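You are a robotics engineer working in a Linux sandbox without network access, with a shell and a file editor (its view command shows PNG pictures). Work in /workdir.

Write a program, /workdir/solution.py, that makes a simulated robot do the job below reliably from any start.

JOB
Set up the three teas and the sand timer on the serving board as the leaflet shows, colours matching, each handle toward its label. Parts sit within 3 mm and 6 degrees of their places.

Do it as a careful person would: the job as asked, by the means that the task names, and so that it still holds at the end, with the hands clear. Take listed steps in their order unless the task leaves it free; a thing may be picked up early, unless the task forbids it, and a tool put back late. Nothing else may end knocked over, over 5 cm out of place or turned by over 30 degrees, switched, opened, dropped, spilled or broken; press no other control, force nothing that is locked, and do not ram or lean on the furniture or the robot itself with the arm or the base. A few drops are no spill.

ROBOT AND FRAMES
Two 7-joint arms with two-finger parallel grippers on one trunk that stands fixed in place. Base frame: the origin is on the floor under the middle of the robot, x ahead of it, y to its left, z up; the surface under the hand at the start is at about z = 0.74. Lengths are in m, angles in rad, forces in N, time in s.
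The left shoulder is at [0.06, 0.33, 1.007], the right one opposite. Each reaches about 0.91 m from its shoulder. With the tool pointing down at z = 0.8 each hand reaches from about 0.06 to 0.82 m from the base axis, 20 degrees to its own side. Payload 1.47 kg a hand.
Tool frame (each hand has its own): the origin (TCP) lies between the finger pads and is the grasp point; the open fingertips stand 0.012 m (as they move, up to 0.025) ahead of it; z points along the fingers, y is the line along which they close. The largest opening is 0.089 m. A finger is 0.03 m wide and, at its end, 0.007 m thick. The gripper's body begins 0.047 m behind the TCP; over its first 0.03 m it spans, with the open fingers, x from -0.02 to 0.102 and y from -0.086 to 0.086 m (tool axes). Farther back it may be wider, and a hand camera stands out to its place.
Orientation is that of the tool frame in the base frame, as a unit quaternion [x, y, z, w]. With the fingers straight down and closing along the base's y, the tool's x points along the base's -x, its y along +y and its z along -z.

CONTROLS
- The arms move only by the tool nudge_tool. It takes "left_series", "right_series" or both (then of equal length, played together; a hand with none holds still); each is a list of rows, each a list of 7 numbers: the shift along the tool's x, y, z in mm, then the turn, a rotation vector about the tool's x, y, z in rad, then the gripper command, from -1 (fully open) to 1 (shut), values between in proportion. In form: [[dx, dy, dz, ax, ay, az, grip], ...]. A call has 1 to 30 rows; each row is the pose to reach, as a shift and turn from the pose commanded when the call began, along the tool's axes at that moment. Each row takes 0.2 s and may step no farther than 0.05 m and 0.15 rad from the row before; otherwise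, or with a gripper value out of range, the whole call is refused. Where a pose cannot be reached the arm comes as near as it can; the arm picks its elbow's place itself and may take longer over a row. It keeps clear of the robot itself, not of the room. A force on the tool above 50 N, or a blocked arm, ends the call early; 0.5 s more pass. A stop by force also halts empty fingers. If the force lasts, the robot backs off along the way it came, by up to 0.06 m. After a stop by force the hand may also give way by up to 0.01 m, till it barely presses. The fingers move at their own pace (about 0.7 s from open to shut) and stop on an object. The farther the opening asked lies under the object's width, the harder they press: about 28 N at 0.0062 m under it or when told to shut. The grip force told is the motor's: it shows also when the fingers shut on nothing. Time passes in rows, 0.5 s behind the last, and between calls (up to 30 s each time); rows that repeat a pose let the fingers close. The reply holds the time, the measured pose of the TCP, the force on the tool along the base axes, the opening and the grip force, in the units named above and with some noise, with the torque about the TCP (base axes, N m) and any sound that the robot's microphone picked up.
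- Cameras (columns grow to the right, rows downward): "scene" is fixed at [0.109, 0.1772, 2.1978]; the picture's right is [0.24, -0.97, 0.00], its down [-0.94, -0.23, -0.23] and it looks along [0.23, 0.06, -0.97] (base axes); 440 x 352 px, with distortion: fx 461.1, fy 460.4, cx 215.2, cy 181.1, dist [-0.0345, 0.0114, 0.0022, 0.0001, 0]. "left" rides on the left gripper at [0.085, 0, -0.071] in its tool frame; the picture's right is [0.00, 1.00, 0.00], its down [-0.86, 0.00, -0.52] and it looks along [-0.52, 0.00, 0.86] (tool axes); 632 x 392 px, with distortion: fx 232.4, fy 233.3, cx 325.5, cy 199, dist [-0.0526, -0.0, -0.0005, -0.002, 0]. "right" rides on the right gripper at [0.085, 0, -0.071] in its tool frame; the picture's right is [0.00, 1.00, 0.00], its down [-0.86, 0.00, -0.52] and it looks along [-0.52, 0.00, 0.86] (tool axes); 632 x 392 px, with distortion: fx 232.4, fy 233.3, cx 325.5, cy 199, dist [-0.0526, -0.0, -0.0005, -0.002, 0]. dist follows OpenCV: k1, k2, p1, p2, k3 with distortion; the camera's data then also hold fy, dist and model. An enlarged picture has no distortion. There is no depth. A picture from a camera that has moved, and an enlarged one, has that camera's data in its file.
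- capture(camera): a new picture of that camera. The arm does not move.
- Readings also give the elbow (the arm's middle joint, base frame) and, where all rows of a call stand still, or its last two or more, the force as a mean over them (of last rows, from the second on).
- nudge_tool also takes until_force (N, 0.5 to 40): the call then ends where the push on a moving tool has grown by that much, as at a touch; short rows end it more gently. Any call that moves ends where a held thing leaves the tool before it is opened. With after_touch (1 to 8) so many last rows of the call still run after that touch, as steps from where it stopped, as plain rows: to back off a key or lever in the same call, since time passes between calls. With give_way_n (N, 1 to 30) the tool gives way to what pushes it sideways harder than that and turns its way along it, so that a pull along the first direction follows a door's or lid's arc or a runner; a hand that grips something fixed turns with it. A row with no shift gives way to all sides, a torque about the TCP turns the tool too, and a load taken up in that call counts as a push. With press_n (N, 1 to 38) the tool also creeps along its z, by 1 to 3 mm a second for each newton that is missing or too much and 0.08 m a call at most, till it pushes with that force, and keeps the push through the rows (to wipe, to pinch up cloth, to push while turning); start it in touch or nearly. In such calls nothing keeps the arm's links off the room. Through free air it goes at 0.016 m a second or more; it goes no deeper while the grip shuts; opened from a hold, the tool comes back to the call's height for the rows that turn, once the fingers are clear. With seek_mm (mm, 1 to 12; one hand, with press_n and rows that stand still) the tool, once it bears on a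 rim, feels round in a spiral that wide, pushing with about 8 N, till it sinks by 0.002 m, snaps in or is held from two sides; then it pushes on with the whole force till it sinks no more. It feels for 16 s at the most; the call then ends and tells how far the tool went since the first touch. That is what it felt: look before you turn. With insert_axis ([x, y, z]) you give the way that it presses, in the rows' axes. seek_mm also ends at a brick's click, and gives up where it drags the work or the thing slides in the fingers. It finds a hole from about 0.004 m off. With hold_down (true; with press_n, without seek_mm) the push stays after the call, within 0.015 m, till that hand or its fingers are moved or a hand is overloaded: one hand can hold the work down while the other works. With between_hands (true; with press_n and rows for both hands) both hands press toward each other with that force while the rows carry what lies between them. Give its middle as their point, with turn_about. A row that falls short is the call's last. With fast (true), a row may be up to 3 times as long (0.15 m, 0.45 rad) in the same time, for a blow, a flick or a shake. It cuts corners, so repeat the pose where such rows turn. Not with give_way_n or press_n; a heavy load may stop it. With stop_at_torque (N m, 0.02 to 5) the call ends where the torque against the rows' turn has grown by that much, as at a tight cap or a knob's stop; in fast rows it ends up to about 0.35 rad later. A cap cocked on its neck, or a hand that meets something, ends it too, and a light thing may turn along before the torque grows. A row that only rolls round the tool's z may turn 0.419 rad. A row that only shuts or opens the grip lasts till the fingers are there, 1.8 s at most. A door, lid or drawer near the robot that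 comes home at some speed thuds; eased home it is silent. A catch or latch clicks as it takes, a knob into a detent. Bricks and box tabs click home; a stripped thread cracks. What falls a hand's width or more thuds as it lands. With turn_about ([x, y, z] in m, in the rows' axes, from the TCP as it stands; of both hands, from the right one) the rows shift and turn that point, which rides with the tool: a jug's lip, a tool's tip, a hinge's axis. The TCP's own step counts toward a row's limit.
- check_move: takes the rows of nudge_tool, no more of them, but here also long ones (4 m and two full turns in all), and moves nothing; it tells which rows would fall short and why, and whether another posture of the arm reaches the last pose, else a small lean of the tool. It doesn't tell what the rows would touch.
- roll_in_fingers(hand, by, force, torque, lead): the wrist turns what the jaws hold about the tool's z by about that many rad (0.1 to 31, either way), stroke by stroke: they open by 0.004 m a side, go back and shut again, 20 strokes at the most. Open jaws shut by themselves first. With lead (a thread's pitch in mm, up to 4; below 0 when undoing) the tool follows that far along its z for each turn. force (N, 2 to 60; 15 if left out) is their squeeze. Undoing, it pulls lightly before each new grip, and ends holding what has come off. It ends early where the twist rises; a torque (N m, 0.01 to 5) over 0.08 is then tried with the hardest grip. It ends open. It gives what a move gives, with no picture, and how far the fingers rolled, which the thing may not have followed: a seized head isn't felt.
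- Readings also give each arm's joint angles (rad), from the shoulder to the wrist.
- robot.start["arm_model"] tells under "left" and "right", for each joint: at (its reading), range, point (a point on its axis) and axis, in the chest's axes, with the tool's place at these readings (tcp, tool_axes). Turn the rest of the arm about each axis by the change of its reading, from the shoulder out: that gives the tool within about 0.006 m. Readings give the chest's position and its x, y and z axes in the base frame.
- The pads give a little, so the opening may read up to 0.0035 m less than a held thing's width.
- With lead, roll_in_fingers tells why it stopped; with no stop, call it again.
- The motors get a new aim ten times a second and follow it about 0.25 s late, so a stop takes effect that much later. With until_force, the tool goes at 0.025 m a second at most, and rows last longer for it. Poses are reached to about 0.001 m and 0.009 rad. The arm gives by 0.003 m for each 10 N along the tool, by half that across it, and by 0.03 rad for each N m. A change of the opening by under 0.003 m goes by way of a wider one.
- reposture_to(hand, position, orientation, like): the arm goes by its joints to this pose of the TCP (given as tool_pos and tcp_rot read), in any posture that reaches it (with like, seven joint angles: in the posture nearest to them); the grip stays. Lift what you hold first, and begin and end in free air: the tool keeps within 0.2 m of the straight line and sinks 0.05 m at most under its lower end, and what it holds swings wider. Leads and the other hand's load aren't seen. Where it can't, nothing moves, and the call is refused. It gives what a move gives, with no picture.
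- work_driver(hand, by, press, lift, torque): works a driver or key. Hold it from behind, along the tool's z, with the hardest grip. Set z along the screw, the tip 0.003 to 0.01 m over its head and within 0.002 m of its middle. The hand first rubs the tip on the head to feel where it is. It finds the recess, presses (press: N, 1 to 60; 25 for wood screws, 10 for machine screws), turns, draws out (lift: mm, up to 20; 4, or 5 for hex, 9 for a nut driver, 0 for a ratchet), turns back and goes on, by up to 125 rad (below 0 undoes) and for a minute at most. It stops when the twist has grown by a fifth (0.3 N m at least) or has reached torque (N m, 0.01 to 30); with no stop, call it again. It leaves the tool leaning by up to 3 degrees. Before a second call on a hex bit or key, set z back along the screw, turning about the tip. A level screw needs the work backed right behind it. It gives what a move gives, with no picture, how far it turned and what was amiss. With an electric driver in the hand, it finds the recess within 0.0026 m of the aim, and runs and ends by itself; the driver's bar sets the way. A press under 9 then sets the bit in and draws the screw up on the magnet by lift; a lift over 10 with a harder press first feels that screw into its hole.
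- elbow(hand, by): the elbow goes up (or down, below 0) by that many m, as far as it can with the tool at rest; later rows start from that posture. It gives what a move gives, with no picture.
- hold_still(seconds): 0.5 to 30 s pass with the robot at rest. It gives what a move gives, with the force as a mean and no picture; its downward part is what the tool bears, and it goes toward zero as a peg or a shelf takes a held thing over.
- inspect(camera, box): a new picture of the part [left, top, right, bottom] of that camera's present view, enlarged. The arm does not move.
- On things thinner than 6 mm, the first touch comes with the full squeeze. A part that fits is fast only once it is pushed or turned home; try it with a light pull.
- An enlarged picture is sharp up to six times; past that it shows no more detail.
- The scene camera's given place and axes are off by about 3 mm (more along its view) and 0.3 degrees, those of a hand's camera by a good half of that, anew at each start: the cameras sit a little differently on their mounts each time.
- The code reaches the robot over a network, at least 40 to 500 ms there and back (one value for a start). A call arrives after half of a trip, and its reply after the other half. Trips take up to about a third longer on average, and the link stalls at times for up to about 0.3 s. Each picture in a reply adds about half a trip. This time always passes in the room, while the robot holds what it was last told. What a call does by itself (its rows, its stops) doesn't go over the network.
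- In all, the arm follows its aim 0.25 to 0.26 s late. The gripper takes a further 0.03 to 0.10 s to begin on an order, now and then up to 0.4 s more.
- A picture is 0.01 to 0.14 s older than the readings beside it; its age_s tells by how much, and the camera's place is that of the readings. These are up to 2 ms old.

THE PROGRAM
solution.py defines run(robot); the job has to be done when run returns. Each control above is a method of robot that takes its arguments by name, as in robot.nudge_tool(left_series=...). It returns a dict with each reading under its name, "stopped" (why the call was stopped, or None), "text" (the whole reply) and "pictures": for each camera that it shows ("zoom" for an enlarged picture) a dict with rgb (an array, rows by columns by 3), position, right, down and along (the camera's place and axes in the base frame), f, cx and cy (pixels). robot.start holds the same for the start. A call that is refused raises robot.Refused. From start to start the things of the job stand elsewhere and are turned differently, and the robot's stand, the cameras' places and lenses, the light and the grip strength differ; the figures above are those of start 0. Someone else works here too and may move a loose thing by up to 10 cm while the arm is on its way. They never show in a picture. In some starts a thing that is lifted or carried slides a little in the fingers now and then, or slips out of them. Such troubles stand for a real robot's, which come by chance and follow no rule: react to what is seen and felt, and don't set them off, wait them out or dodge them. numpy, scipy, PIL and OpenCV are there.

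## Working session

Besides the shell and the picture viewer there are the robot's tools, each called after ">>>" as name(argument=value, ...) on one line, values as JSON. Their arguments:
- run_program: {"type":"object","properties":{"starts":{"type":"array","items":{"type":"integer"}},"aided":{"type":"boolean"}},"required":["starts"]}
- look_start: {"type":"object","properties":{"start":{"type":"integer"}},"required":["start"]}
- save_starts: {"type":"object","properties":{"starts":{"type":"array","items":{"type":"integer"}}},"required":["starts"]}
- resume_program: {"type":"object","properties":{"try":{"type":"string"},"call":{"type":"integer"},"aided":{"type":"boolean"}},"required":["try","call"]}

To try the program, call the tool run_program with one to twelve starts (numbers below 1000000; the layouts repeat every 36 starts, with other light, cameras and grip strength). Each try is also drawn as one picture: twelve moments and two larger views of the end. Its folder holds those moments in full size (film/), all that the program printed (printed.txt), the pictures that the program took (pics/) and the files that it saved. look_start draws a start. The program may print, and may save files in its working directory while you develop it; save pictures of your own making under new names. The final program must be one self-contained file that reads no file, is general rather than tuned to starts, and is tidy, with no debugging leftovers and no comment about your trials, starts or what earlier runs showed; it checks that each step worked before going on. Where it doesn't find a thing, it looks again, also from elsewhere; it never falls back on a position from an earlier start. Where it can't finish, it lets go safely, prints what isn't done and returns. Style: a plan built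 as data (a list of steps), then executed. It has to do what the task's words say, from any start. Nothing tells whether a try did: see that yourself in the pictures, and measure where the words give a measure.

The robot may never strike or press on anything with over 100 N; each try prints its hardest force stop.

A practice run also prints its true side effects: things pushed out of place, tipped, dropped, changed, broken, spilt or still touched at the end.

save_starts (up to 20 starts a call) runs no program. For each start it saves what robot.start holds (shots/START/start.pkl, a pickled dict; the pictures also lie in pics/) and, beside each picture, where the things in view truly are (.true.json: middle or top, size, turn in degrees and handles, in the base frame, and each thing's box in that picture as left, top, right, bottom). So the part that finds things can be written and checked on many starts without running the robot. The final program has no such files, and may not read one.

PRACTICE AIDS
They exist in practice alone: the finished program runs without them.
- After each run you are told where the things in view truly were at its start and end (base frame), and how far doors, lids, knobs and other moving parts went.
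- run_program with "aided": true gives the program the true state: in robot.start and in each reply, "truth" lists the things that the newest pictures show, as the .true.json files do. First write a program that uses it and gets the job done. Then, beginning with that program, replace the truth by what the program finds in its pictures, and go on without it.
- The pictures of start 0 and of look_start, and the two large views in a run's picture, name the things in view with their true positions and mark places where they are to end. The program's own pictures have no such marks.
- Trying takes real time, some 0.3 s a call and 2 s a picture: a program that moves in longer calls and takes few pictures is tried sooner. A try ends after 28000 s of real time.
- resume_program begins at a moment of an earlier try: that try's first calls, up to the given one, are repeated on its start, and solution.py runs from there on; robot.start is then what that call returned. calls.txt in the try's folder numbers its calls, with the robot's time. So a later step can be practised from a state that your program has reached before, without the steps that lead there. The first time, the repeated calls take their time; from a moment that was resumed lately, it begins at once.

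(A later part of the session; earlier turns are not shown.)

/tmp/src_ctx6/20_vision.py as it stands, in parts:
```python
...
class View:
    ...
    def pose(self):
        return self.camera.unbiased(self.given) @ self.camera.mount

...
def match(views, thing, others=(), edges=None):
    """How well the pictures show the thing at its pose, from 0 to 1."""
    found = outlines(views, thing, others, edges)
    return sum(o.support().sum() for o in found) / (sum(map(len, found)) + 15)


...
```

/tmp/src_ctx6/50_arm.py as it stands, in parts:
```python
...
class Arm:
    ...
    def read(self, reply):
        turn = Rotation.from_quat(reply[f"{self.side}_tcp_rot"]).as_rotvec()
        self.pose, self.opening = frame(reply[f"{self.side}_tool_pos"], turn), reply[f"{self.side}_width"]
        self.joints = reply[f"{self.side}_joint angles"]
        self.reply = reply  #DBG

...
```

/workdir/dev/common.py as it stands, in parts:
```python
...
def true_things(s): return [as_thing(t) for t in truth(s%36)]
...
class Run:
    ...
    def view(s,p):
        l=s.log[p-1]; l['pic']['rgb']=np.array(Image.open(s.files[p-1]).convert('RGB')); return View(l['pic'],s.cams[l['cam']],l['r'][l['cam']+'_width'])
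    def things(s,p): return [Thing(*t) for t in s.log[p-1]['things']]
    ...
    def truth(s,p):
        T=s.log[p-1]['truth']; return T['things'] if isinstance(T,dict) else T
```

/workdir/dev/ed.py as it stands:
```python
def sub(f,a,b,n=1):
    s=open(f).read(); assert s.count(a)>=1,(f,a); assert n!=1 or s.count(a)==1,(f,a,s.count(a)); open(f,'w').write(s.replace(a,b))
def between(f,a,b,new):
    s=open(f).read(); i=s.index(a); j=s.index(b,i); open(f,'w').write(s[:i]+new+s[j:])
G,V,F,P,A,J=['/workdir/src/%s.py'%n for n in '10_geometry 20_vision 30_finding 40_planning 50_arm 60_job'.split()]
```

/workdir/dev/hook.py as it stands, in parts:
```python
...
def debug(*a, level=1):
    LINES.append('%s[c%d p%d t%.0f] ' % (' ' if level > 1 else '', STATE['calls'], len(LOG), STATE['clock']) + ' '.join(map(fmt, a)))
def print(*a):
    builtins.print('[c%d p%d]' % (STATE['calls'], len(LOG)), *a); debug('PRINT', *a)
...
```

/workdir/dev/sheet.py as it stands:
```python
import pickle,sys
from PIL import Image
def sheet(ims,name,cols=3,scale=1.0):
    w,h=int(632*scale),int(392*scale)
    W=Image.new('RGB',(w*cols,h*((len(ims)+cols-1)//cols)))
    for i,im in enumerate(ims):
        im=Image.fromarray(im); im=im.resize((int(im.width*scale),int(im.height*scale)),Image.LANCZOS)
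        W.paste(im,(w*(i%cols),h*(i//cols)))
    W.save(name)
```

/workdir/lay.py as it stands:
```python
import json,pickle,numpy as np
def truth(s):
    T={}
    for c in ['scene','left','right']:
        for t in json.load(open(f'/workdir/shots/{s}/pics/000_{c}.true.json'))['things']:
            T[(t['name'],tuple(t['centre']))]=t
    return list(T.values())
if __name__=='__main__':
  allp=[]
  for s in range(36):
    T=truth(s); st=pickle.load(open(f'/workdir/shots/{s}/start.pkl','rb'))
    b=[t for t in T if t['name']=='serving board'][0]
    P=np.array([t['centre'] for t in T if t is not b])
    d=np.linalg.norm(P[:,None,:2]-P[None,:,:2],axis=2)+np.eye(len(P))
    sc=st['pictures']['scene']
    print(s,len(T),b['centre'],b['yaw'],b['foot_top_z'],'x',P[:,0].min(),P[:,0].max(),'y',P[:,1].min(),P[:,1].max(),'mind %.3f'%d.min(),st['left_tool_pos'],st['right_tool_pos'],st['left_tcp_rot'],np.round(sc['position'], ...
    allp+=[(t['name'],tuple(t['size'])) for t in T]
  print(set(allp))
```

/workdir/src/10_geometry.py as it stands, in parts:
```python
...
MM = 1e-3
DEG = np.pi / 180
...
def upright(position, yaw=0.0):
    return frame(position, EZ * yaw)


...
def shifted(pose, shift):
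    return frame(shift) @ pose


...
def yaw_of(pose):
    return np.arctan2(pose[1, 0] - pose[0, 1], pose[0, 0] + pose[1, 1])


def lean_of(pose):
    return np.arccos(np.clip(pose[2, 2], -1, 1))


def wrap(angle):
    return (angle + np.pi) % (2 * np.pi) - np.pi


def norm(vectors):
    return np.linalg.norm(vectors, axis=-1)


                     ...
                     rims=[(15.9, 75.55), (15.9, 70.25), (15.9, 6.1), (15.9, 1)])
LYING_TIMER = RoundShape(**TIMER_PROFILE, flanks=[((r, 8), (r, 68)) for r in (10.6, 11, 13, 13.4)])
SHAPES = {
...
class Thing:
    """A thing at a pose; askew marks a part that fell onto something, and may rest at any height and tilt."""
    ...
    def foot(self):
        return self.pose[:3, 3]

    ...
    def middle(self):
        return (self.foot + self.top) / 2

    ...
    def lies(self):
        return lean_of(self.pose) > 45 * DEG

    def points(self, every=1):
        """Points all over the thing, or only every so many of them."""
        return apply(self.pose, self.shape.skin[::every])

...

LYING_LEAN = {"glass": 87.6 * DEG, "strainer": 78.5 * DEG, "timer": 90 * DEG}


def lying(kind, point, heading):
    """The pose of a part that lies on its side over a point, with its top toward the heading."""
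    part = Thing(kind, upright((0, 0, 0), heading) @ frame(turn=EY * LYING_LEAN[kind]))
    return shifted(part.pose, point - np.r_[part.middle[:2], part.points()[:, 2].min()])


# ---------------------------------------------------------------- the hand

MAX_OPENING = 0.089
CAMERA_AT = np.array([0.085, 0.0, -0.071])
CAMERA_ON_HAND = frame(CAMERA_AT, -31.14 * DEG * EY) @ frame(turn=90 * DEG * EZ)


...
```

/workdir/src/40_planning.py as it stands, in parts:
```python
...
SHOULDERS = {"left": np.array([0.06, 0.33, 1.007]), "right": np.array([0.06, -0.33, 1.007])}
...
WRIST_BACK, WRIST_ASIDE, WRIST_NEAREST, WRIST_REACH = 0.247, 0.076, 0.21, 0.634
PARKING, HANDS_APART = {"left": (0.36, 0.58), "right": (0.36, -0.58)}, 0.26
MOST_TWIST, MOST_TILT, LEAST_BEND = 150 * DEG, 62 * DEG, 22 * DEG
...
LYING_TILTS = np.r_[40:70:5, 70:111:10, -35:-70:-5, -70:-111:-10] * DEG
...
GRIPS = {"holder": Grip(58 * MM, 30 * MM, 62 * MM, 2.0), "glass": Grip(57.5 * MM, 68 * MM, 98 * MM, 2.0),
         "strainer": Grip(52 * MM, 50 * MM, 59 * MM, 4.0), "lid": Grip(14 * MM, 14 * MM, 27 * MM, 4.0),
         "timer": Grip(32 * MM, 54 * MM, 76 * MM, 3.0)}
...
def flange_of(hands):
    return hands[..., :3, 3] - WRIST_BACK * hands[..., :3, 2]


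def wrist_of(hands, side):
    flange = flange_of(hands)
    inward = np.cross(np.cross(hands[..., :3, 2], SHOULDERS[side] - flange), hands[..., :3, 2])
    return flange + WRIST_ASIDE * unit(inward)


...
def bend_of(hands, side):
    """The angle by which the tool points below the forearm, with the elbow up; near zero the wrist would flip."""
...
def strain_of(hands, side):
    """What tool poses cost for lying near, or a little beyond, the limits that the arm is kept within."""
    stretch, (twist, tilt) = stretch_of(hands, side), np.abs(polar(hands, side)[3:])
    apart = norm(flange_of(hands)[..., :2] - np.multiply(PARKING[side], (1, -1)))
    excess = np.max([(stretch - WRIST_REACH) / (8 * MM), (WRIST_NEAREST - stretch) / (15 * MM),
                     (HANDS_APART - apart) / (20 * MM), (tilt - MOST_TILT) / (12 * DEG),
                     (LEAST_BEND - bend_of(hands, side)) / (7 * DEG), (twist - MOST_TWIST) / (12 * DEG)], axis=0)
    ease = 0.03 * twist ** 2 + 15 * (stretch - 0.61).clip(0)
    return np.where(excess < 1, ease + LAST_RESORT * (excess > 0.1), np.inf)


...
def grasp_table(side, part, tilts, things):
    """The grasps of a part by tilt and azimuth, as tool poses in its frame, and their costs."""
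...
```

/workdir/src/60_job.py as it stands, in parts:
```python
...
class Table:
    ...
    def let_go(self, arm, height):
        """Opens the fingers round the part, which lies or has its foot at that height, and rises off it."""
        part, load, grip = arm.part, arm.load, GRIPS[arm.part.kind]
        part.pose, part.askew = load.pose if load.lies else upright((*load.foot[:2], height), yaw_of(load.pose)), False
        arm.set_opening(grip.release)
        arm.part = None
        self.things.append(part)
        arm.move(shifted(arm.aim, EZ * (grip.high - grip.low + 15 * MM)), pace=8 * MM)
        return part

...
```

>>> run_program(starts=[40,41,44,45,46,48], aided=true)

```text
start 40: the program ran to its end; ended at 1505 s after 879 calls; force stops 0; side effects: none; picture: runs/025_start40/film.png
truly, at the start (base frame, m): serving board middle [0.604, 0.219, 0.75], turned -89.0 degrees; glass holder middle [0.797, 0.523, 0.772], turned 171.0 degrees; tea glass middle [0.64, 0.509, 0.789], turned -48.0 degrees; black strainer middle [0.451, -0.106, 0.769], turned 29.0 degrees; black strainer lid middle [0.405, 0.41, 0.753], turned 66.0 degrees; glass holder middle [0.501, 0.545, 0.772], turned -162.0 degrees; tea glass middle [0.683, -0.049, 0.789], turned -114.0 degrees; green strainer middle [0.599, 0.686, 0.769], turned -112.0 degrees; green strainer lid middle [0.739, 0.258, 0.753], turned 78.0 degrees; glass holder middle [0.584, -0.265, 0.772], turned -178.0 degrees; tea glass middle [0.434, -0.234, 0.789], turned 8.0 degrees; pink strainer middle [0.589, -0.065, 0.769], turned 113.0 degrees; pink strainer lid middle [0.463, 0.194, 0.753], turned -59.0 degrees; sand timer middle [0.428, 0.27, 0.778], turned -142.0 degrees
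truly, at the end (base frame, m): serving board middle [0.604, 0.219, 0.75], turned -89.0 degrees; glass holder middle [0.603, 0.343, 0.784], turned -89.0 degrees; tea glass middle [0.621, 0.249, 0.817], turned -108.0 degrees; black strainer middle [0.392, -0.132, 0.766], turned 18.0 degrees; black strainer lid middle [0.405, 0.41, 0.753], turned 66.0 degrees; glass holder middle [0.605, 0.249, 0.784], turned -89.0 degrees; tea glass middle [0.618, 0.343, 0.817], turned -82.0 degrees; green strainer middle [0.621, 0.249, 0.85], turned -138.0 degrees; green strainer lid middle [0.621, 0.249, 0.886], turned 28.0 degrees; glass holder middle [0.606, 0.154, 0.784], turned -89.0 degrees; tea glass middle [0.622, 0.154, 0.817], turned 19.0 degrees; pink strainer middle [0.621, 0.154, 0.85], turned 127.0 degrees; pink strainer lid middle [0.621, 0.154, 0.886], turned -59.0 degrees; sand timer middle [0.622, 0.076, 0.79], turned 165.0 degrees
[c277 p52] glass on ring 3: the glass slipped out of the fingers
[c328 p62] black strainer on ring 1: the black strainer slipped out of the fingers
[c393 p73] black strainer on ring 1: the left arm was stopped on its way
[c409 p74] black strainer on ring 1: the left arm was stopped on its way
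[c425 p75] black strainer on ring 1: the left arm was stopped on its way
[c441 p76] black strainer on ring 1: the left arm was stopped on its way
[c457 p77] black strainer on ring 1: the left arm was stopped on its way
[c461 p77] GIVE UP black strainer on ring 1
[c472 p79] green strainer on ring 2: the green strainer slipped out of the fingers
[c550 p96] green lid on ring 2: the green lid slipped out of the fingers
[c674 p121] timer on ring 4: the timer slipped out of the fingers
[c744 p134] timer on ring 4: the timer slipped out of the fingers
[c872 p157] not done: black strainer on ring 1

start 41: the program ran to its end; ended at 1196 s after 770 calls; force stops 0; side effects: none; picture: runs/025_start41/film.png
truly, at the start (base frame, m): serving board middle [0.595, 0.141, 0.75], turned -92.0 degrees; glass holder middle [0.61, 0.433, 0.772], turned -157.0 degrees; tea glass middle [0.468, 0.391, 0.789], turned -15.0 degrees; black strainer middle [0.771, -0.185, 0.769], turned 108.0 degrees; black strainer lid middle [0.751, 0.437, 0.753], turned -108.0 degrees; glass holder middle [0.441, 0.547, 0.772], turned 41.0 degrees; tea glass middle [0.749, 0.069, 0.789], turned -15.0 degrees; green strainer middle [0.739, 0.214, 0.769], turned -123.0 degrees; green strainer lid middle [0.397, 0.043, 0.753], turned 83.0 degrees; glass holder middle [0.689, -0.307, 0.772], turned 137.0 degrees; tea glass middle [0.495, -0.338, 0.789], turned 92.0 degrees; pink strainer middle [0.573, -0.153, 0.769], turned 177.0 degrees; pink strainer lid middle [0.436, 0.274, 0.753], turned 27.0 degrees; sand timer middle [0.472, 0.093, 0.778], turned 99.0 degrees
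truly, at the end (base frame, m): serving board middle [0.595, 0.141, 0.75], turned -92.0 degrees; glass holder middle [0.6, 0.267, 0.784], turned -92.0 degrees; tea glass middle [0.615, 0.266, 0.817], turned -27.0 degrees; black strainer middle [0.615, 0.266, 0.85], turned 117.0 degrees; black strainer lid middle [0.607, 0.345, 0.754], turned 121.0 degrees; glass holder middle [0.597, 0.171, 0.784], turned -92.0 degrees; tea glass middle [0.612, 0.17, 0.817], turned -51.0 degrees; green strainer middle [0.613, 0.17, 0.85], turned -145.0 degrees; green strainer lid middle [0.613, 0.171, 0.886], turned 91.0 degrees; glass holder middle [0.594, 0.076, 0.784], turned -92.0 degrees; tea glass middle [0.609, 0.076, 0.817], turned 130.0 degrees; pink strainer middle [0.61, 0.077, 0.85], turned -163.0 degrees; pink strainer lid middle [0.611, 0.077, 0.886], turned 19.0 degrees; sand timer middle [0.472, 0.082, 0.756], turned 50.0 degrees
[c254 p46] glass on ring 2: the glass slipped out of the fingers
[c409 p75] pink strainer on ring 3: the pink strainer slipped out of the fingers
[c507 p94] black lid on ring 1: the black lid slipped out of the fingers
[c534 p99] black lid on ring 1: the black lid is not where it was
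[c555 p102] black lid on ring 1: the black lid is not where it was
[c579 p106] black lid on ring 1: the black lid is not under the hand
[c603 p110] black lid on ring 1: the black lid is not under the hand
[c627 p114] black lid on ring 1: the black lid is not under the hand
[c631 p114] GIVE UP black lid on ring 1
[c699 p129] timer on ring 4: the timer slipped out of the fingers
[c747 p139] timer on ring 4: the timer is out of reach
[c751 p139] timer on ring 4: the timer is out of reach
[c755 p139] timer on ring 4: the timer is out of reach
[c759 p139] timer on ring 4: the timer is out of reach
[c763 p139] timer on ring 4: the timer is out of reach
[c767 p139] GIVE UP timer on ring 4
[c767 p139] not done: black lid on ring 1
[c767 p139] not done: timer on ring 4

start 44: the program ran to its end; ended at 1860 s after 1022 calls; force stops 0; side effects: none; picture: runs/025_start44/film.png
truly, at the start (base frame, m): serving board middle [0.643, 0.145, 0.75], turned -90.0 degrees; glass holder middle [0.609, 0.427, 0.772], turned -25.0 degrees; tea glass middle [0.732, 0.637, 0.789], turned 128.0 degrees; black strainer middle [0.585, -0.104, 0.769], turned -108.0 degrees; black strainer lid middle [0.503, 0.154, 0.753], turned -5.0 degrees; glass holder middle [0.473, 0.401, 0.772], turned 2.0 degrees; tea glass middle [0.421, -0.259, 0.789], turned -45.0 degrees; green strainer middle [0.709, 0.485, 0.769], turned -9.0 degrees; green strainer lid middle [0.417, 0.121, 0.753], turned -50.0 degrees; glass holder middle [0.806, -0.123, 0.772], turned 161.0 degrees; tea glass middle [0.649, -0.212, 0.789], turned -56.0 degrees; pink strainer middle [0.502, -0.005, 0.769], turned 166.0 degrees; pink strainer lid middle [0.436, -0.098, 0.753], turned -121.0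 degrees; sand timer middle [0.76, 0.02, 0.778], turned -113.0 degrees
truly, at the end (base frame, m): serving board middle [0.643, 0.145, 0.75], turned -90.0 degrees; glass holder middle [0.644, 0.175, 0.784], turned -90.0 degrees; tea glass middle [0.66, 0.176, 0.817], turned 57.0 degrees; black strainer middle [0.66, 0.27, 0.85], turned -79.0 degrees; black strainer lid middle [0.661, 0.27, 0.886], turned 4.0 degrees; glass holder middle [0.644, 0.271, 0.784], turned -90.0 degrees; tea glass middle [0.66, 0.27, 0.817], turned 1.0 degrees; green strainer middle [0.66, 0.175, 0.85], turned -42.0 degrees; green strainer lid middle [0.66, 0.175, 0.886], turned -30.0 degrees; glass holder middle [0.644, 0.08, 0.784], turned -91.0 degrees; tea glass middle [0.66, 0.081, 0.817], turned -35.0 degrees; pink strainer middle [0.659, 0.08, 0.85], turned 175.0 degrees; pink strainer lid middle [0.626, 0.014, 0.766], turned 36.0 degrees; sand timer middle [0.694, 0.025, 0.77], turned -175.0 degrees
[c173 p31] holder on ring 2: the holder is not where it was
[c235 p45] holder on ring 3: the holder does not sit right
[c283 p55] glass on ring 1: the glass slipped out of the fingers
[c430 p84] green strainer on ring 2: the green strainer slipped out of the fingers
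[c597 p121] pink lid on ring 3: the pink lid slipped out of the fingers
[c667 p135] pink lid on ring 3: the pink lid is not under the hand
[c732 p147] pink lid on ring 3: the pink lid is not under the hand
[c797 p159] pink lid on ring 3: the pink lid is not under the hand
[c861 p171] pink lid on ring 3: the pink lid is not under the hand
[c925 p183] pink lid on ring 3: the pink lid is not under the hand
[c929 p183] GIVE UP pink lid on ring 3
[c948 p186] timer on ring 4: the timer slipped out of the fingers
[c999 p196] timer on ring 4: the timer is out of reach
[c1003 p196] timer on ring 4: the timer is out of reach
[c1007 p196] timer on ring 4: the timer is out of reach
[c1011 p196] timer on ring 4: the timer is out of reach
[c1015 p196] timer on ring 4: the timer is out of reach
[c1019 p196] GIVE UP timer on ring 4
[c1019 p196] not done: pink lid on ring 3
[c1019 p196] not done: timer on ring 4

start 45: the program ran to its end; ended at 2461 s after 1561 calls; force stops 0; side effects: none; picture: runs/025_start45/film.png
truly, at the start (base frame, m): serving board middle [0.596, 0.201, 0.75], turned -81.0 degrees; glass holder middle [0.435, 0.22, 0.772], turned 173.0 degrees; tea glass middle [0.435, 0.584, 0.789], turned -157.0 degrees; black strainer middle [0.316, 0.043, 0.769], turned 84.0 degrees; black strainer lid middle [0.507, 0.436, 0.753], turned -3.0 degrees; glass holder middle [0.829, 0.593, 0.772], turned 21.0 degrees; tea glass middle [0.487, -0.221, 0.789], turned 152.0 degrees; green strainer middle [0.676, 0.658, 0.769], turned 80.0 degrees; green strainer lid middle [0.421, 0.07, 0.753], turned 36.0 degrees; glass holder middle [0.717, -0.062, 0.772], turned 58.0 degrees; tea glass middle [0.569, -0.085, 0.789], turned 0.0 degrees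; pink strainer middle [0.349, -0.133, 0.769], turned -55.0 degrees; pink strainer lid middle [0.333, 0.127, 0.753], turned 93.0 degrees; sand timer middle [0.352, 0.304, 0.778], turned 163.0 degrees
truly, at the end (base frame, m): serving board middle [0.596, 0.201, 0.75], turned -81.0 degrees; glass holder middle [0.577, 0.324, 0.784], turned -81.0 degrees; tea glass middle [0.608, 0.233, 0.817], turned 138.0 degrees; black strainer middle [0.592, 0.326, 0.85], turned 138.0 degrees; black strainer lid middle [0.593, 0.326, 0.886], turned -13.0 degrees; glass holder middle [0.592, 0.231, 0.784], turned -83.0 degrees; tea glass middle [0.593, 0.327, 0.817], turned -158.0 degrees; green strainer middle [0.609, 0.233, 0.85], turned 11.0 degrees; green strainer lid middle [0.565, 0.194, 0.766], turned 24.0 degrees; glass holder middle [0.608, 0.137, 0.784], turned -80.0 degrees; tea glass middle [0.41, -0.161, 0.767], turned 141.0 degrees; pink strainer middle [0.325, -0.136, 0.769], turned -76.0 degrees; pink strainer lid middle [0.333, 0.127, 0.753], turned 93.0 degrees; sand timer middle [0.635, 0.061, 0.79], turned -41.0 degrees
[c318 p57] glass on ring 3: the glass slipped out of the fingers
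[c400 p74] glass on ring 3: the glass slipped out of the fingers
[c496 p91] glass on ring 3: the glass slipped out of the fingers
[c544 p101] glass on ring 3: the glass is out of reach
[c548 p101] glass on ring 3: the glass is out of reach
[c552 p101] glass on ring 3: the glass is out of reach
[c556 p101] GIVE UP glass on ring 3
[c579 p104] black strainer on ring 1: the black strainer slipped out of the fingers
[c666 p122] green strainer on ring 2: the green strainer slipped out of the fingers
[c754 p139] green lid on ring 2: the green lid slipped out of the fingers
[c880 p165] green lid on ring 2: a lid is not to be seen
[c1002 p189] green lid on ring 2: a lid is not to be seen
[c1123 p213] green lid on ring 2: a lid is not to be seen
[c1244 p237] green lid on ring 2: a lid is not to be seen
[c1365 p261] green lid on ring 2: a lid is not to be seen
[c1369 p261] GIVE UP green lid on ring 2
[c1389 p264] timer on ring 4: the timer slipped out of the fingers
[c1554 p292] not done: glass on ring 3
[c1554 p292] not done: green lid on ring 2

start 46: the program ran to its end; ended at 1469 s after 884 calls; force stops 0; side effects: none; picture: runs/025_start46/film.png
truly, at the start (base frame, m): serving board middle [0.575, 0.189, 0.75], turned -86.0 degrees; glass holder middle [0.765, 0.636, 0.772], turned 56.0 degrees; tea glass middle [0.719, 0.311, 0.789], turned -15.0 degrees; black strainer middle [0.523, -0.081, 0.769], turned 122.0 degrees; black strainer lid middle [0.699, 0.438, 0.753], turned -57.0 degrees; glass holder middle [0.63, 0.554, 0.772], turned -45.0 degrees; tea glass middle [0.74, 0.048, 0.789], turned 25.0 degrees; green strainer middle [0.488, 0.497, 0.769], turned 57.0 degrees; green strainer lid middle [0.409, 0.201, 0.753], turned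 -175.0 degrees; glass holder middle [0.76, -0.173, 0.772], turned 104.0 degrees; tea glass middle [0.466, -0.18, 0.789], turned 31.0 degrees; pink strainer middle [0.403, 0.047, 0.769], turned 56.0 degrees; pink strainer lid middle [0.412, 0.297, 0.753], turned 1.0 degrees; sand timer middle [0.655, -0.258, 0.778], turned 145.0 degrees
truly, at the end (base frame, m): serving board middle [0.575, 0.189, 0.75], turned -86.0 degrees; glass holder middle [0.581, 0.124, 0.784], turned -86.0 degrees; tea glass middle [0.585, 0.315, 0.817], turned -21.0 degrees; black strainer middle [0.584, 0.315, 0.85], turned 157.0 degrees; black strainer lid middle [0.584, 0.315, 0.886], turned -74.0 degrees; glass holder middle [0.569, 0.314, 0.784], turned -87.0 degrees; tea glass middle [0.59, 0.219, 0.817], turned -1.0 degrees; green strainer middle [0.59, 0.22, 0.85], turned 11.0 degrees; green strainer lid middle [0.591, 0.22, 0.886], turned -175.0 degrees; glass holder middle [0.574, 0.218, 0.784], turned -87.0 degrees; tea glass middle [0.596, 0.125, 0.817], turned 132.0 degrees; pink strainer middle [0.596, 0.125, 0.85], turned -14.0 degrees; pink strainer lid middle [0.597, 0.125, 0.886], turned -6.0 degrees; sand timer middle [0.601, 0.046, 0.79], turned 79.0 degrees
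[c247 p45] glass on ring 1: the glass slipped out of the fingers
[c507 p98] pink strainer on ring 3: the pink strainer slipped out of the fingers
[c692 p133] green lid on ring 2: the green lid slipped out of the fingers
[c818 p158] timer on ring 4: the timer slipped out of the fingers

start 48: the program ran to its end; ended at 1624 s after 880 calls; force stops 0; side effects: none; picture: runs/025_start48/film.png
truly, at the start (base frame, m): serving board middle [0.589, 0.186, 0.75], turned -90.0 degrees; glass holder middle [0.584, 0.625, 0.772], turned 2.0 degrees; tea glass middle [0.81, 0.603, 0.789], turned 117.0 degrees; black strainer middle [0.549, -0.271, 0.769], turned -103.0 degrees; black strainer lid middle [0.745, 0.465, 0.753], turned -99.0 degrees; glass holder middle [0.438, 0.566, 0.772], turned 102.0 degrees; tea glass middle [0.756, -0.11, 0.789], turned 62.0 degrees; green strainer middle [0.436, 0.338, 0.769], turned 90.0 degrees; green strainer lid middle [0.411, 0.052, 0.753], turned -52.0 degrees; glass holder middle [0.561, -0.139, 0.772], turned -2.0 degrees; tea glass middle [0.445, -0.144, 0.789], turned -174.0 degrees; pink strainer middle [0.454, 0.21, 0.769], turned 3.0 degrees; pink strainer lid middle [0.583, 0.507, 0.753], turned 12.0 degrees; sand timer middle [0.476, -0.057, 0.778], turned 176.0 degrees
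truly, at the end (base frame, m): serving board middle [0.589, 0.186, 0.75], turned -90.0 degrees; glass holder middle [0.591, 0.311, 0.784], turned -91.0 degrees; tea glass middle [0.606, 0.216, 0.817], turned 45.0 degrees; black strainer middle [0.608, 0.311, 0.85], turned -74.0 degrees; black strainer lid middle [0.599, 0.461, 0.754], turned 101.0 degrees; glass holder middle [0.589, 0.12, 0.784], turned -90.0 degrees; tea glass middle [0.605, 0.12, 0.817], turned 76.0 degrees; green strainer middle [0.608, 0.216, 0.85], turned 59.0 degrees; green strainer lid middle [0.607, 0.216, 0.886], turned -22.0 degrees; glass holder middle [0.591, 0.215, 0.784], turned -91.0 degrees; tea glass middle [0.607, 0.311, 0.817], turned -125.0 degrees; pink strainer middle [0.606, 0.121, 0.85], turned -8.0 degrees; pink strainer lid middle [0.582, 0.508, 0.753], turned 12.0 degrees; sand timer middle [0.605, 0.043, 0.79], turned 67.0 degrees
[c223 p46] glass on ring 2: the glass is not where it was
[c278 p55] glass on ring 3: the glass slipped out of the fingers
[c364 p72] green strainer on ring 2: the green strainer slipped out of the fingers
[c481 p97] black lid on ring 1: the black lid slipped out of the fingers
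[c503 p102] black lid on ring 1: the black lid is not where it was
[c520 p105] black lid on ring 1: the black lid is not where it was
[c537 p108] black lid on ring 1: the black lid is not where it was
[c554 p111] black lid on ring 1: the black lid is not where it was
[c571 p114] black lid on ring 1: the black lid is not where it was
[c575 p114] GIVE UP black lid on ring 1
[c617 p123] pink lid on ring 3: the black lid is not where it was
[c633 p126] pink lid on ring 3: the black lid is not where it was
[c649 p129] pink lid on ring 3: the black lid is not where it was
[c665 p132] pink lid on ring 3: the black lid is not where it was
[c681 p135] pink lid on ring 3: the black lid is not where it was
[c697 p138] pink lid on ring 3: the black lid is not where it was
[c701 p138] GIVE UP pink lid on ring 3
[c720 p141] timer on ring 4: the timer slipped out of the fingers
[c873 p169] not done: black lid on ring 1
[c873 p169] not done: pink lid on ring 3
```

```bash
cd /workdir/dev; python drops.py 025; grep -n -A28 'INJECT tip black strainer' ../runs/025_start40/debug.txt | cut -c1-260
```

```text
40 p52 glass 2 tip loc  446 -181 (seat  381 -197) z  49 tilt   0 | glass on ring 3 left cost 0.0 tilt 5 [ 0.431 -0.229 0.74 ]
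40 p62 strainer 0 nat loc  347 -218 (seat  472 -234) z  26 tilt  78 |  truth fallen est-true [ 0.13 0.14 -0.1 ] tilt 78 
40 p79 strainer 1 nat loc -424   35 (seat -394   19) z  29 tilt   0 |  strainer on ring 2 left cost 0.0 tilt 0 [0.632 0.644 0.74 ]
40 p96 lid 1 seat loc  -33   19 (seat   -3    3) z 151 tilt  11 |  truth fallen est-true [-0.12 0.08 -0.22] tilt 11 
40 p121 timer 3 aside loc  205 -150 (seat   62 -166) z  16 tilt  90 |  truth fallen est-true [-0.01 0.3 0. ] tilt 90 
40 p134 timer 3 nat loc  118 -181 (seat  -25 -197) z  16 tilt  90 |  truth fallen est-true [0.5 0.7 0. ] tilt 90 
41 p46 glass 1 tip loc   78  182 (seat  108  166) z  49 tilt   0 | glass on ring 2 left cost 0.4 tilt 25 [0.774 0.057 0.74 ]
41 p75 strainer 2 seat loc   63   16 (seat   -2    0) z 110 tilt   0 |  truth fallen est-true [ 0.05 -0.26 0.5 ] tilt 0 
41 p94 lid 0 aside loc -204    5 (seat  -79  -11) z  14 tilt 174 | lack lid on ring 1 left cost 1.4 tilt -5 [0.609 0.346 0.74 ]
41 p129 timer 3 tip loc   63 -121 (seat  -80 -137) z  16 tilt  90 |  truth fallen est-true [-0.58 0.34 0. ] tilt 90 
44 p55 glass 0 tip loc  397 -225 (seat  522 -241) z  49 tilt   0 | glass on ring 1 left cost 0.1 tilt 5 [ 0.418 -0.252 0.74 ]
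44 p84 strainer 1 seat loc  -31   17 (seat   -1    1) z 110 tilt   0 |  truth fallen est-true [0.33 0.11 0.5 ] tilt 0 
44 p121 lid 2 aside loc  131  -17 (seat   66  -33) z  26 tilt 141 |  truth fallen est-true [ 1.11 0.5 -1.57] tilt 141 
44 p186 timer 3 aside loc  120   51 (seat  -23   35) z  30 tilt  86 |  truth fallen est-true [ 0.777 -0.314 0.445] tilt 86 
45 p57 glass 2 tip loc  209 -124 (seat  144 -140) z  27 tilt  88 |  truth fallen est-true [-0.47 -0.04 -0.05] tilt 88 
45 p74 glass 2 nat loc  275 -111 (seat  210 -127) z  27 tilt  88 |  truth fallen est-true [-0.14 0.52 -0.05] tilt 88 
45 p91 glass 2 nat loc  328 -240 (seat  263 -256) z  27 tilt  88 |  truth fallen est-true [-0.14 0.14 -0.05] tilt 88 
45 p104 strainer 0 seat loc -126   17 (seat   -1    1) z 110 tilt   0 |  truth fallen est-true [-0.66 -0.15 0.5 ] tilt 0 
45 p122 strainer 1 nat loc -460  148 (seat -430  132) z  29 tilt   0 |  strainer on ring 2 left cost 0.1 tilt 10 [0.67 0.678 0.74 ]
45 p139 lid 1 aside loc    2  -32 (seat   32  -48) z  26 tilt 141 | PRINT green lid on ring 2: a lid is not to be seen
45 p264 timer 3 tip loc -137 -209 (seat -280 -225) z  16 tilt  90 |  truth fallen est-true [0.43 0.08 0. ] tilt 90 
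46 p45 glass 0 tip loc  288 -190 (seat  413 -206) z  27 tilt  88 |  truth fallen est-true [ 0.24 0.22 -0.05] tilt 88 
46 p98 strainer 2 aside loc  117  -18 (seat   52  -34) z  38 tilt  78 |  truth fallen est-true [-0.66 0.12 -0.04] tilt 78 
46 p133 lid 1 seat loc  -30   18 (seat    0    2) z 146 tilt   0 |  truth fallen est-true [0.17 0.52 0.5 ] tilt 0 
46 p158 timer 3 tip loc  453   31 (seat  310   15) z  38 tilt   0 | timer on ring 4 right cost 0.1 tilt -5 [ 0.638 -0.26 0.74 ]
48 p55 glass 2 tip loc  278  211 (seat  213  195) z  49 tilt   0 | glass on ring 3 right cost 0.8 tilt 35 [ 0.8 -0.092 0.74 ]
48 p72 strainer 1 seat loc  -29   17 (seat    1    1) z 110 tilt   0 |  truth fallen est-true [-0.47 0.17 0.5 ] tilt 0 
48 p97 lid 0 aside loc -275   10 (seat -150   -6) z  14 tilt 141 | black lid on ring 1 left cost 0.5 tilt -10 [0.6 0.462 0.74 ]
48 p141 timer 3 tip loc  192 -169 (seat   49 -185) z  16 tilt  90 |  truth fallen est-true [-0.12 0.2 0. ] tilt 90 
```

```bash
cd /workdir/dev; grep -A70 'INJECT tip glass' ../runs/025_start45/debug.txt | grep -v '^ ' | cut -c1-200 | head -50; grep -h 'relay' ../runs/025_*/debug.txt | grep -v holder | cut -c1-150
```

```text
[c317 p57 t539] INJECT tip glass
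[c318 p57 t541] PRINT glass on ring 3: the glass slipped out of the fingers
[c320 p57 t543]    missing [('glass', None)]
[c366 p67 t593]    seek fallen glass on ring 3
[c366 p67 t593]    fallen glass [ 0.506 -0.025  0.767] lean 88 False
[c366 p67 t593]       truth fallen est-true [-0.47 -0.04 -0.05] tilt 88 
[c366 p67 t593] relay glass right cost 7.9 tilt -40 [ 0.54  -0.06   0.765] [ 0.555 -0.131  0.765] True
[c372 p69 t632]       truth pre-grasp est-true [-0.69  0.08 -0.05] tilt 88 
[c374 p69 t638]    gripped 0.0576 pose err [-1.66 -0.81 -0.87]
[c376 p70 t641]    in hand w 0.0576 [ 0.1  -0.68 -6.85] pitch -2.6 0.71
[c376 p70 t641]       truth in hand est-true [-2.19  0.19 -4.15] tilt 88 
[c380 p72 t645]    in hand w 0.0576 [-0.   -0.07 -0.02] pitch -0.0 0.73
[c380 p72 t645]       truth in hand est-true [-1.83  0.33 -4.03] tilt 90 
[c382 p72 t653]    entry err [-0.14  1.25 11.9 ]
[c384 p72 t658]    touch [ 0.79 -0.79 -2.38] stop
[c386 p72 t662]    touch [ 0.25  1.29 -2.73] stop
[c388 p72 t666]    touch [-0.82 -0.08 -1.59] stop
[c391 p72 t672] relay glass right cost 2.3 tilt -35 [ 0.554 -0.131  0.763] [ 0.463 -0.094  0.74 ] False
[c397 p74 t683]       truth pre-grasp est-true [-0.54 -0.32 -1.87] tilt 88 
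[c399 p74 t689]    gripped 0.0565 pose err [-1.42 -0.99  0.43]
[c400 p74 t691] TEXT ["right joints allow a turn about the tool's z of: [0.698, -5.411]", 'stopped in row 8 (right hand): the held thing left the tool; the commanded pose is now the measured one']
[c400 p74 t691] PRINT glass on ring 3: the glass slipped out of the fingers
[c402 p74 t694]    missing [('glass', None)]
[c450 p84 t746]    seek fallen glass on ring 3
[c450 p84 t746]    fallen glass [ 0.529 -0.087  0.767] lean 88 False
[c450 p84 t746]       truth fallen est-true [-0.14  0.52 -0.05] tilt 88 
[c450 p84 t746] relay glass right cost 2.3 tilt -35 [ 0.561 -0.124  0.765] [ 0.463 -0.094  0.74 ] False
[c458 p86 t781]       truth pre-grasp est-true [ 0.46  0.4  -0.05] tilt 88 
[c460 p86 t787]    gripped 0.0566 pose err [0.69 0.2  0.13]
[c462 p87 t790]    in hand w 0.0566 [ 0.97  -0.123  0.33 ] pitch 0.1 0.75
[c462 p87 t790]       truth in hand est-true [0.671 0.022 0.785] tilt 88 
[c376 p72 t614] relay black strainer left cost 9.2 tilt -35 [ 0.419 -0.12   0.76 ] [0.426 0.074 0.76 ] True
[c397 p73 t683] relay black strainer left cost 3.1 tilt -35 [ 0.419 -0.12   0.76 ] [0.404 0.055 0.74 ] False
[c413 p74 t719] relay black strainer left cost 3.1 tilt -35 [ 0.419 -0.12   0.76 ] [0.404 0.055 0.74 ] False
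[c429 p75 t752] relay black strainer left cost 3.1 tilt -35 [ 0.418 -0.12   0.76 ] [0.404 0.055 0.74 ] False
[c445 p76 t788] relay black strainer left cost 3.1 tilt -35 [ 0.418 -0.12   0.76 ] [0.404 0.055 0.74 ] False
[c723 p131 t1207] relay timer right cost 8.4 tilt -35 [ 0.491 -0.008  0.756] [0.379 0.085 0.756] True
[c799 p144 t1341] relay timer left cost 2.8 tilt -35 [0.434 0.136 0.756] [0.389 0.294 0.74 ] False
[c366 p67 t593] relay glass right cost 7.9 tilt -40 [ 0.54  -0.06   0.765] [ 0.555 -0.131  0.765] True
[c391 p72 t672] relay glass right cost 2.3 tilt -35 [ 0.554 -0.131  0.763] [ 0.463 -0.094  0.74 ] False
[c450 p84 t746] relay glass right cost 2.3 tilt -35 [ 0.561 -0.124  0.765] [ 0.463 -0.094  0.74 ] False
[c1435 p274 t2207] relay timer left cost 10.8 tilt 60 [0.331 0.309 0.756] [0.35  0.263 0.756] True
[c1465 p279 t2295] relay timer right cost 2.7 tilt -35 [0.35  0.264 0.756] [0.374 0.234 0.74 ] False
[c351 p67 t604] relay glass right cost 8.5 tilt -45 [ 0.438 -0.149  0.765] [ 0.465 -0.191  0.765] True
[c383 p72 t669] relay glass right cost 2.3 tilt -35 [ 0.466 -0.191  0.766] [ 0.419 -0.064  0.74 ] False
[c553 p108 t925] relay pink strainer left cost 10.5 tilt -35 [0.579 0.096 0.772] [0.452 0.406 0.76 ] True
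[c597 p113 t1032] relay pink strainer left cost 3.0 tilt -35 [0.452 0.407 0.76 ] [0.463 0.473 0.74 ] False
[c768 p151 t1369] relay timer right cost 8.5 tilt -35 [0.392 0.02  0.756] [0.364 0.249 0.756] True
[c801 p156 t1468] relay timer right cost 2.8 tilt -35 [0.365 0.248 0.756] [0.389 0.219 0.74 ] False
```

```bash
cd /workdir/dev; grep -A14 'relay black strainer left cost 9.2' ../runs/025_start40/debug.txt | cut -c1-250; echo; grep -A16 'relay timer right cost 8.4' ../runs/025_start40/debug.txt | cut -c1-200; echo; grep -A8 'c462 p87.*in hand w' ../runs/025_start45/debug.txt | cut -c1-250; sed -n '388,392p' ../runs/025_start40/calls.txt | cut -c1-300; cat show.py
```

```text
[c376 p72 t614] relay black strainer left cost 9.2 tilt -35 [ 0.419 -0.12   0.76 ] [0.426 0.074 0.76 ] True
 [c392 p73 t671]       pink strainer moved [-0.12  0.65] score 0.75 share 0.86
 [c392 p73 t671]       black strainer moved [0.28 0.46] score 0.65 share 1.00
[c393 p73 t674] STOP None 0.07029480272971957 0.007289718293229001 [0.995, 0.532, 0.358, 1.751, -0.986, 1.276, 2.239] clock: 673.5
left_tool_pos: [0.3517, -0.1503, 0.8688]
left_tcp_rot: [0.909, 0.192, 0.362, -0.078]
left_contact_force: [0.4, 0.0, -0.3]
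left_ft_torque: [0.0, 0.06, -0.02]
left_width: 0.0681
left_finger_force: 0.1
left_joint angles: [0.995, 0.532, 0.358, 1.751, -0.986, 1.276, 2.239]
left_elbow: [0.148
[c393 p73 t674] PRINT black strainer on ring 1: the left arm was stopped on its way
[c397 p73 t683] relay black strainer left cost 3.1 tilt -35 [ 0.419 -0.12   0.76 ] [0.404 0.055 0.74 ] False
 [c408 p74 t706]       pink strainer moved [-0.23  0.27] score 0.76 share 0.90

[c723 p131 t1207] relay timer right cost 8.4 tilt -35 [ 0.491 -0.008  0.756] [0.379 0.085 0.756] True
[c731 p132 t1247]       black strainer moved [0.907 0.868] score 0.49 share 1.00
 [c731 p132 t1247]       timer moved [-0.08 -0.22] score 0.64 share 1.00
 [c733 p133 t1252]       timer moved [-0.5  -0.61] score 0.57 share 1.00
[c733 p133 t1252]       truth pre-grasp est-true [-0.59 -0.52  0.  ] tilt 90 
[c735 p133 t1257]    gripped 0.0312 pose err [-0.06 -0.45 -0.21]
[c737 p134 t1259]    in hand w 0.0312 [-0.09  1.42  0.49] pitch -0.1 0.59
[c737 p134 t1259]       truth in hand est-true [0.169 0.841 0.599] tilt 90 
[c744 p134 t1277] TEXT ["right joints allow a turn about the tool's z of: [4.538, -2.793]", 'heard: thud', 'stopped in row 12 (right hand): the held thing left the tool; the commanded pose is now the 
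[c744 p134 t1277] PRINT timer on ring 4: the timer slipped out of the fingers
[c746 p134 t1280]    missing [('timer', None)]
[c799 p144 t1341]    seek fallen timer on ring 4
 [c799 p144 t1341]       cand [0.426 0.099 0.756] lean 90 score 0.63 False
 [c799 p144 t1341]       cand [0.425 0.098 0.756] lean 90 score 0.63 False
 [c799 p144 t1341]       cand [0.425 0.099 0.756] lean 90 score 0.63 False
 [c799 p144 t1341]       cand [0.425 0.098 0.756] lean 90 score 0.63 False
 [c799 p144 t1341]       cand [0.425 0.098 0.756] lean 90 score 0.63 False

[c462 p87 t790]    in hand w 0.0566 [ 0.97  -0.123  0.33 ] pitch 0.1 0.75
[c462 p87 t790]       truth in hand est-true [0.671 0.022 0.785] tilt 88 
 [c469 p88 t798]       black strainer moved [ 0.14 -0.24] score 0.69 share 1.00
[c470 p89 t798]    in hand w 0.0566 [-0.25 -0.16 -0.06] pitch 0.0 0.65
[c470 p89 t798]       truth in hand est-true [0.742 0.082 0.387] tilt 1 
[c472 p89 t808]    entry err [ 0.25  0.14 12.01]
[c474 p89 t812]    touch [-0.15  0.54  0.11] stop
[c477 p89 t817] glass on ring 3 left cost 0.0 tilt 0 [ 0.463 -0.093  0.74 ]
 [c491 p90 t839]       green lid moved [-0.06  0.06] score 0.65 share 0.71
388 665.1 s reposture_to
389 665.3 s check_move
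390 668.5 s nudge_tool
391 670.7 s reposture_to
392 670.9 s capture
from common import *
def show(items,path='/workdir/v/a.png',cols=2,gain=1.2):
    ims=[]
    for R,p,mark in items:
        v=R.view(p); T=R.things(p); L=R.load(p)
        im=draw(v,(L+[t for t in T if t and t.kind in mark]) if mark is not None else [],[t for t in T+L if t],gain=gain)
        ims.append(cv2.resize(im,(632,392)))
    while len(ims)%cols: ims.append(ims[0]*0)
    Image.fromarray(np.vstack([np.hstack(ims[i:i+cols]) for i in range(0,len(ims),cols)])).save(path)
if __name__=='__main__':
    R=Run(sys.argv[1]); show([(R,int(a.rstrip('m')),('holder','glass','strainer','lid','timer','board') if a.endswith('m') else None) for a in sys.argv[2:]])
```

```bash
cd /workdir/dev; cat > /tmp/e.py <<'EOF'
from ed import *
sub(G,'''LYING_LEAN = {"glass": 87.6 * DEG, "strainer": 78.5 * DEG, "timer": 90 * DEG}


def lying''','def lying')
sub(G,'''LYING_TIMER = RoundShape''','''LYING_LEAN = {"glass": 87.6 * DEG, "strainer": 78.5 * DEG, "timer": 90 * DEG}
LYING_TIMER = RoundShape''')
sub(G,'return lean_of(self.pose) > 45 * DEG','return self.kind in LYING_LEAN and lean_of(self.pose) > 45 * DEG')
sub(G,'''    return shifted(part.pose, point - np.r_[part.middle[:2], part.points()[:, 2].min()])
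''','''    return shifted(part.pose, point - np.r_[part.middle[:2], part.points()[:, 2].min()])


def resting(part, height):
    """The pose in which a part comes to rest on a level surface at that height."""
    if part.lies:
        return lying(part.kind, np.r_[part.middle[:2], height], np.arctan2(part.pose[1, 2], part.pose[0, 2]))
    return upright((*part.foot[:2], height), yaw_of(part.pose))
''')
sub(J,'''        """Opens the fingers round the part, which lies or has its foot at that height, and rises off it."""
        part, load, grip = arm.part, arm.load, GRIPS[arm.part.kind]
        part.pose, part.askew = load.pose if load.lies else upright((*load.foot[:2], height), yaw_of(load.pose)), False
''','''        """Opens the fingers round the part, which rests at that height, and rises off it."""
        part, grip = arm.part, GRIPS[arm.part.kind]
        part.pose, part.askew = resting(arm.load, height), False
''')
sub(P,'PARKING, HANDS_APART = {"left": (0.36, 0.58), "right": (0.36, -0.58)}, 0.26','PARKING, HANDS_APART, TRUNK_APART = {"left": (0.36, 0.58), "right": (0.36, -0.58)}, 0.26, 0.25')
sub(P,'''    apart = norm(flange_of(hands)[..., :2] - np.multiply(PARKING[side], (1, -1)))
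''','''    flange = flange_of(hands)
    apart = norm(flange[..., :2] - np.multiply(PARKING[side], (1, -1)))
''')
sub(P,'''(HANDS_APART - apart) / (20 * MM), (tilt - MOST_TILT) / (12 * DEG),
                     (LEAST_BEND - bend_of(hands, side)) / (7 * DEG), (twist - MOST_TWIST) / (12 * DEG)], axis=0)''','''(HANDS_APART - apart) / (20 * MM), (TRUNK_APART - flange[..., 0]) / (30 * MM),
                     (twist - MOST_TWIST) / (12 * DEG), (tilt - MOST_TILT) / (12 * DEG),
                     (LEAST_BEND - bend_of(hands, side)) / (7 * DEG)], axis=0)''')
EOF
PYTHONPATH=$PYTHONPATH:/workdir/dev python /tmp/e.py; cat > t32.py <<'EOF'
from common import *
for run,p in (('025_start41',139),('025_start44',196),('025_start45',101),('025_start40',73)):
    R=Run(run); 
    if p>=len(R.log): 
        T=R.things(len(R.log)); t=[x for x in R.truth(len(R.log)-3)+R.truth(len(R.log)-5)+R.truth(len(R.log)-1)+R.truth(len(R.log)-4) if x['name']=='sand timer'][0]; print(t)
        e=R.log[-1]; lines=open(R.dir+'/debug.txt').read()
        print([l for l in lines.split('\n') if 'fallen timer' in l]); continue
    T=R.things(p+1); part=[t for t in T if t.lies][0]; O=[t for t in T if t is not part]
    print(run,part,part.middle,np.degrees(np.arctan2(part.pose[1,2],part.pose[0,2])))
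    for s in SHOULDERS:
        g,c=grasp_table(s,part,LYING_TILTS,O); h=part.pose@g; ok=np.abs(h[...,2,1])<6*DEG
        print(s,'reach',(np.isfinite(strain_of(h,s))&ok).sum(),'take',np.isfinite(c).sum(),c.min())
    print([(str(t),np.round(norm((t.foot-part.middle)[:2]),3)) for t in O if norm((t.foot-part.middle)[:2])<.16])
EOF
python t32.py; python show.py 025_start41 133m 134m 025 2>/dev/null; grep -n 'INJECT\|slipped' ../runs/025_start40/debug.txt | cut -c1-120;  grep -B6 'PRINT.*strainer slipped' ../runs/025_start4[05]/debug.txt | cut -d- -f2- | cut -c1-130
```

```text
{'name': 'sand timer', 'centre': [0.472, 0.082, 0.756], 'size': [0.032, 0.032, 0.076], 'yaw': 50.0, 'tilt': 90, 'foot_top_z': [0.735, 0.777]}
['[c747 p139 t1060]    seek fallen timer on ring 4', '[c747 p139 t1060]    fallen timer [0.471 0.082 0.756] lean 90 False']
{'name': 'sand timer', 'centre': [0.694, 0.025, 0.77], 'size': [0.032, 0.032, 0.076], 'yaw': -175.0, 'tilt': 86, 'foot_top_z': [0.748, 0.793]}
['[c999 p196 t1733]    seek fallen timer on ring 4', '[c999 p196 t1733]    fallen timer [0.695 0.025 0.77 ] lean 93 True']
025_start45 glass [ 0.4099 -0.1609  0.7669] -124.63917988594169
left reach 20 take 0 inf
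right reach 10 take 0 inf
[('pink strainer', np.float64(0.066))]
025_start40 black strainer [ 0.3925 -0.1315  0.7659] -155.69862547672432
left reach 20 take 20 1.905626521292637
right reach 4 take 4 3.89958010596653
[]
121:[c276 p52 t474] INJECT tip glass
122:[c277 p52 t475] PRINT glass on ring 3: the glass slipped out of the fingers
148:[c328 p62 t558] PRINT black strainer on ring 1: the black strainer slipped out of the fingers
241:[c472 p79 t840] PRINT green strainer on ring 2: the green strainer slipped out of the fingers
286:[c549 p96 t964] INJECT seat green lid
287:[c550 p96 t965] PRINT green lid on ring 2: the green lid slipped out of the fingers
338:[c673 p121 t1148] INJECT aside timer
339:[c674 p121 t1150] PRINT timer on ring 4: the timer slipped out of the fingers
369:[c744 p134 t1277] PRINT timer on ring 4: the timer slipped out of the fingers
 [c323 p61 t549]       pink strainer moved [ 0.6  -0.13] score 0.78 share 1.00
 [c323 p61 t549]       black strainer moved [ 0.55 -0.19] score 0.70 share 1.00
 [c325 p62 t552]       black strainer moved [-0.2   0.41] score 0.69 share 1.00
[c325 p62 t552]       truth pre-grasp est-true [0.13 0.55 0.5 ] tilt 0 
[c327 p62 t556]    gripped 0.0509 pose err [-0.133  0.351  0.78 ]
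[c328 p62 t558] TEXT ["left joints allow a turn about the tool's z of: [3.491, -3.665]", 'stopped in row 9 (left hand): the held t
../runs/025_start40/debug.txt:[c328 p62 t558] PRINT black strainer on ring 1: the black strainer slipped out of the fingers
-
[c461 p77 t822] green strainer on ring 2 left cost 0.0 tilt 0 [0.599 0.686 0.74 ]
 [c467 p78 t830]       green strainer moved [0.1  0.21] score 0.77 share 1.00
 [c469 p79 t833]       green strainer moved [ 0.12 -0.17] score 0.78 share 1.00
[c469 p79 t833]       truth pre-grasp est-true [-0.04  0.2   0.5 ] tilt 0 
[c471 p79 t837]    gripped 0.0513 pose err [ 0.14  1.5  -0.32]
[c472 p79 t840] TEXT ["left joints allow a turn about the tool's z of: [3.316, -3.316]", 'stopped in row 10 (left hand): the held 
../runs/025_start40/debug.txt:[c472 p79 t840] PRINT green strainer on ring 2: the green strainer slipped out of the fingers
-
 [c569 p103 t1012]       black strainer moved [-0.32  0.01] score 0.60 share 1.00
[c569 p103 t1012]       truth pre-grasp est-true [ 0.44 -0.01  0.5 ] tilt 0 
[c571 p103 t1017]    gripped 0.0506 pose err [-0.04 -0.39  0.18]
[c573 p104 t1019]    in hand w 0.0506 [-0.15  0.18 -0.01] pitch 0.0 0.48
[c573 p104 t1019]       truth in hand est-true [-0.4   0.21  0.3 ] tilt 0 
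[c578 p104 t1029] INJECT seat black strainer
../runs/025_start45/debug.txt:[c579 p104 t1031] PRINT black strainer on ring 1: the black strainer slipped out of the fingers
-
[c657 p120 t1135] green strainer on ring 2 left cost 0.1 tilt 10 [0.676 0.658 0.74 ]
 [c661 p121 t1141]       green strainer moved [0.02 0.6 ] score 0.80 share 1.00
 [c663 p122 t1144]       green strainer moved [ 0.08 -0.38] score 0.80 share 1.00
[c663 p122 t1144]       truth pre-grasp est-true [-0.2   0.23  0.5 ] tilt 0 
[c665 p122 t1149]    gripped 0.0512 pose err [0.42 0.26 0.  ]
[c666 p122 t1151] TEXT ["left joints allow a turn about the tool's z of: [3.316, -3.316]", 'stopped in row 10 (left hand): the hel
../runs/025_start45/debug.txt:[c666 p122 t1151] PRINT green strainer on ring 2: the green strainer slipped out of the fingers
```

```bash
cd /workdir/dev; cat > t32.py <<'EOF'
from common import *
for run,mid,head,ask in (('025_start41',(.471,.082,.74),50,0),('025_start44',(.695,.025,.754),-175,1)):
    R=Run(run); O=R.things(len(R.log)); out=cv2.convexHull(np.vstack([t.points(50)[:,:2] for t in true_things(int(run[-2:]))]).astype('f4'))
    best=max(((match(vs,t),t) for vs in [[R.view(p) for p in range(len(R.log)-7,len(R.log)+1)]] for h in range(0,360,5) for t in [Thing('timer',lying('timer',np.array(mid),h*DEG))]),key=lambda x:x[0])
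    for flip in (0,1):
      h=np.arctan2(best[1].pose[1,2],best[1].pose[0,2])+flip*np.pi; part=Thing('timer',lying('timer',np.array(mid),h))
      print(run,best[0],np.degrees(wrap(h)))
      for s in SHOULDERS:
        g,c=grasp_table(s,part,LYING_TILTS,O); hh=part.pose@g; ok=np.abs(hh[...,2,1])<6*DEG
        print(s,'reach',(np.isfinite(strain_of(hh,s))&ok).sum(),'take',np.isfinite(c).sum(),c.min())
    print([(str(t),np.round(norm((t.foot-part.middle)[:2]),3)) for t in O if norm((t.foot-part.middle)[:2])<.16])
EOF
python t32.py; grep -h 'gripped' ../runs/025_start40/debug.txt | awk '{print $5}' | tr '\n' ' '
```

```text
025_start41 0.5657543265494415 -40.00000000000001
left reach 8 take 0 inf
right reach 23 take 0 inf
025_start41 0.5657543265494415 140.0
left reach 3 take 3 3.701927082029752
right reach 23 take 21 0.632786872639981
[('board', np.float64(0.139)), ('holder', np.float64(0.138)), ('glass', np.float64(0.139)), ('pink strainer', np.float64(0.139)), ('pink lid', np.float64(0.14))]
025_start44 0.5297517884141105 -95.0
left reach 6 take 0 inf
right reach 19 take 1 14.716631430525776
025_start44 0.5297517884141105 85.0
left reach 21 take 0 inf
right reach 2 take 0 inf
[('board', np.float64(0.131)), ('holder', np.float64(0.155)), ('holder', np.float64(0.066)), ('glass', np.float64(0.155)), ('glass', np.float64(0.065)), ('green strainer', np.float64(0.154)), ('pink strainer', np.float64(0.065)), ('green lid', np.float64(0.154))]
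0.0589 0.0592 0.0582 0.0568 0.0569 0.0569 0.0574 0.0509 0.0513 0.0515 0.0521 0.0151 0.0147 0.0146 0.0313 0.0312 0.0316 0.0316 
```

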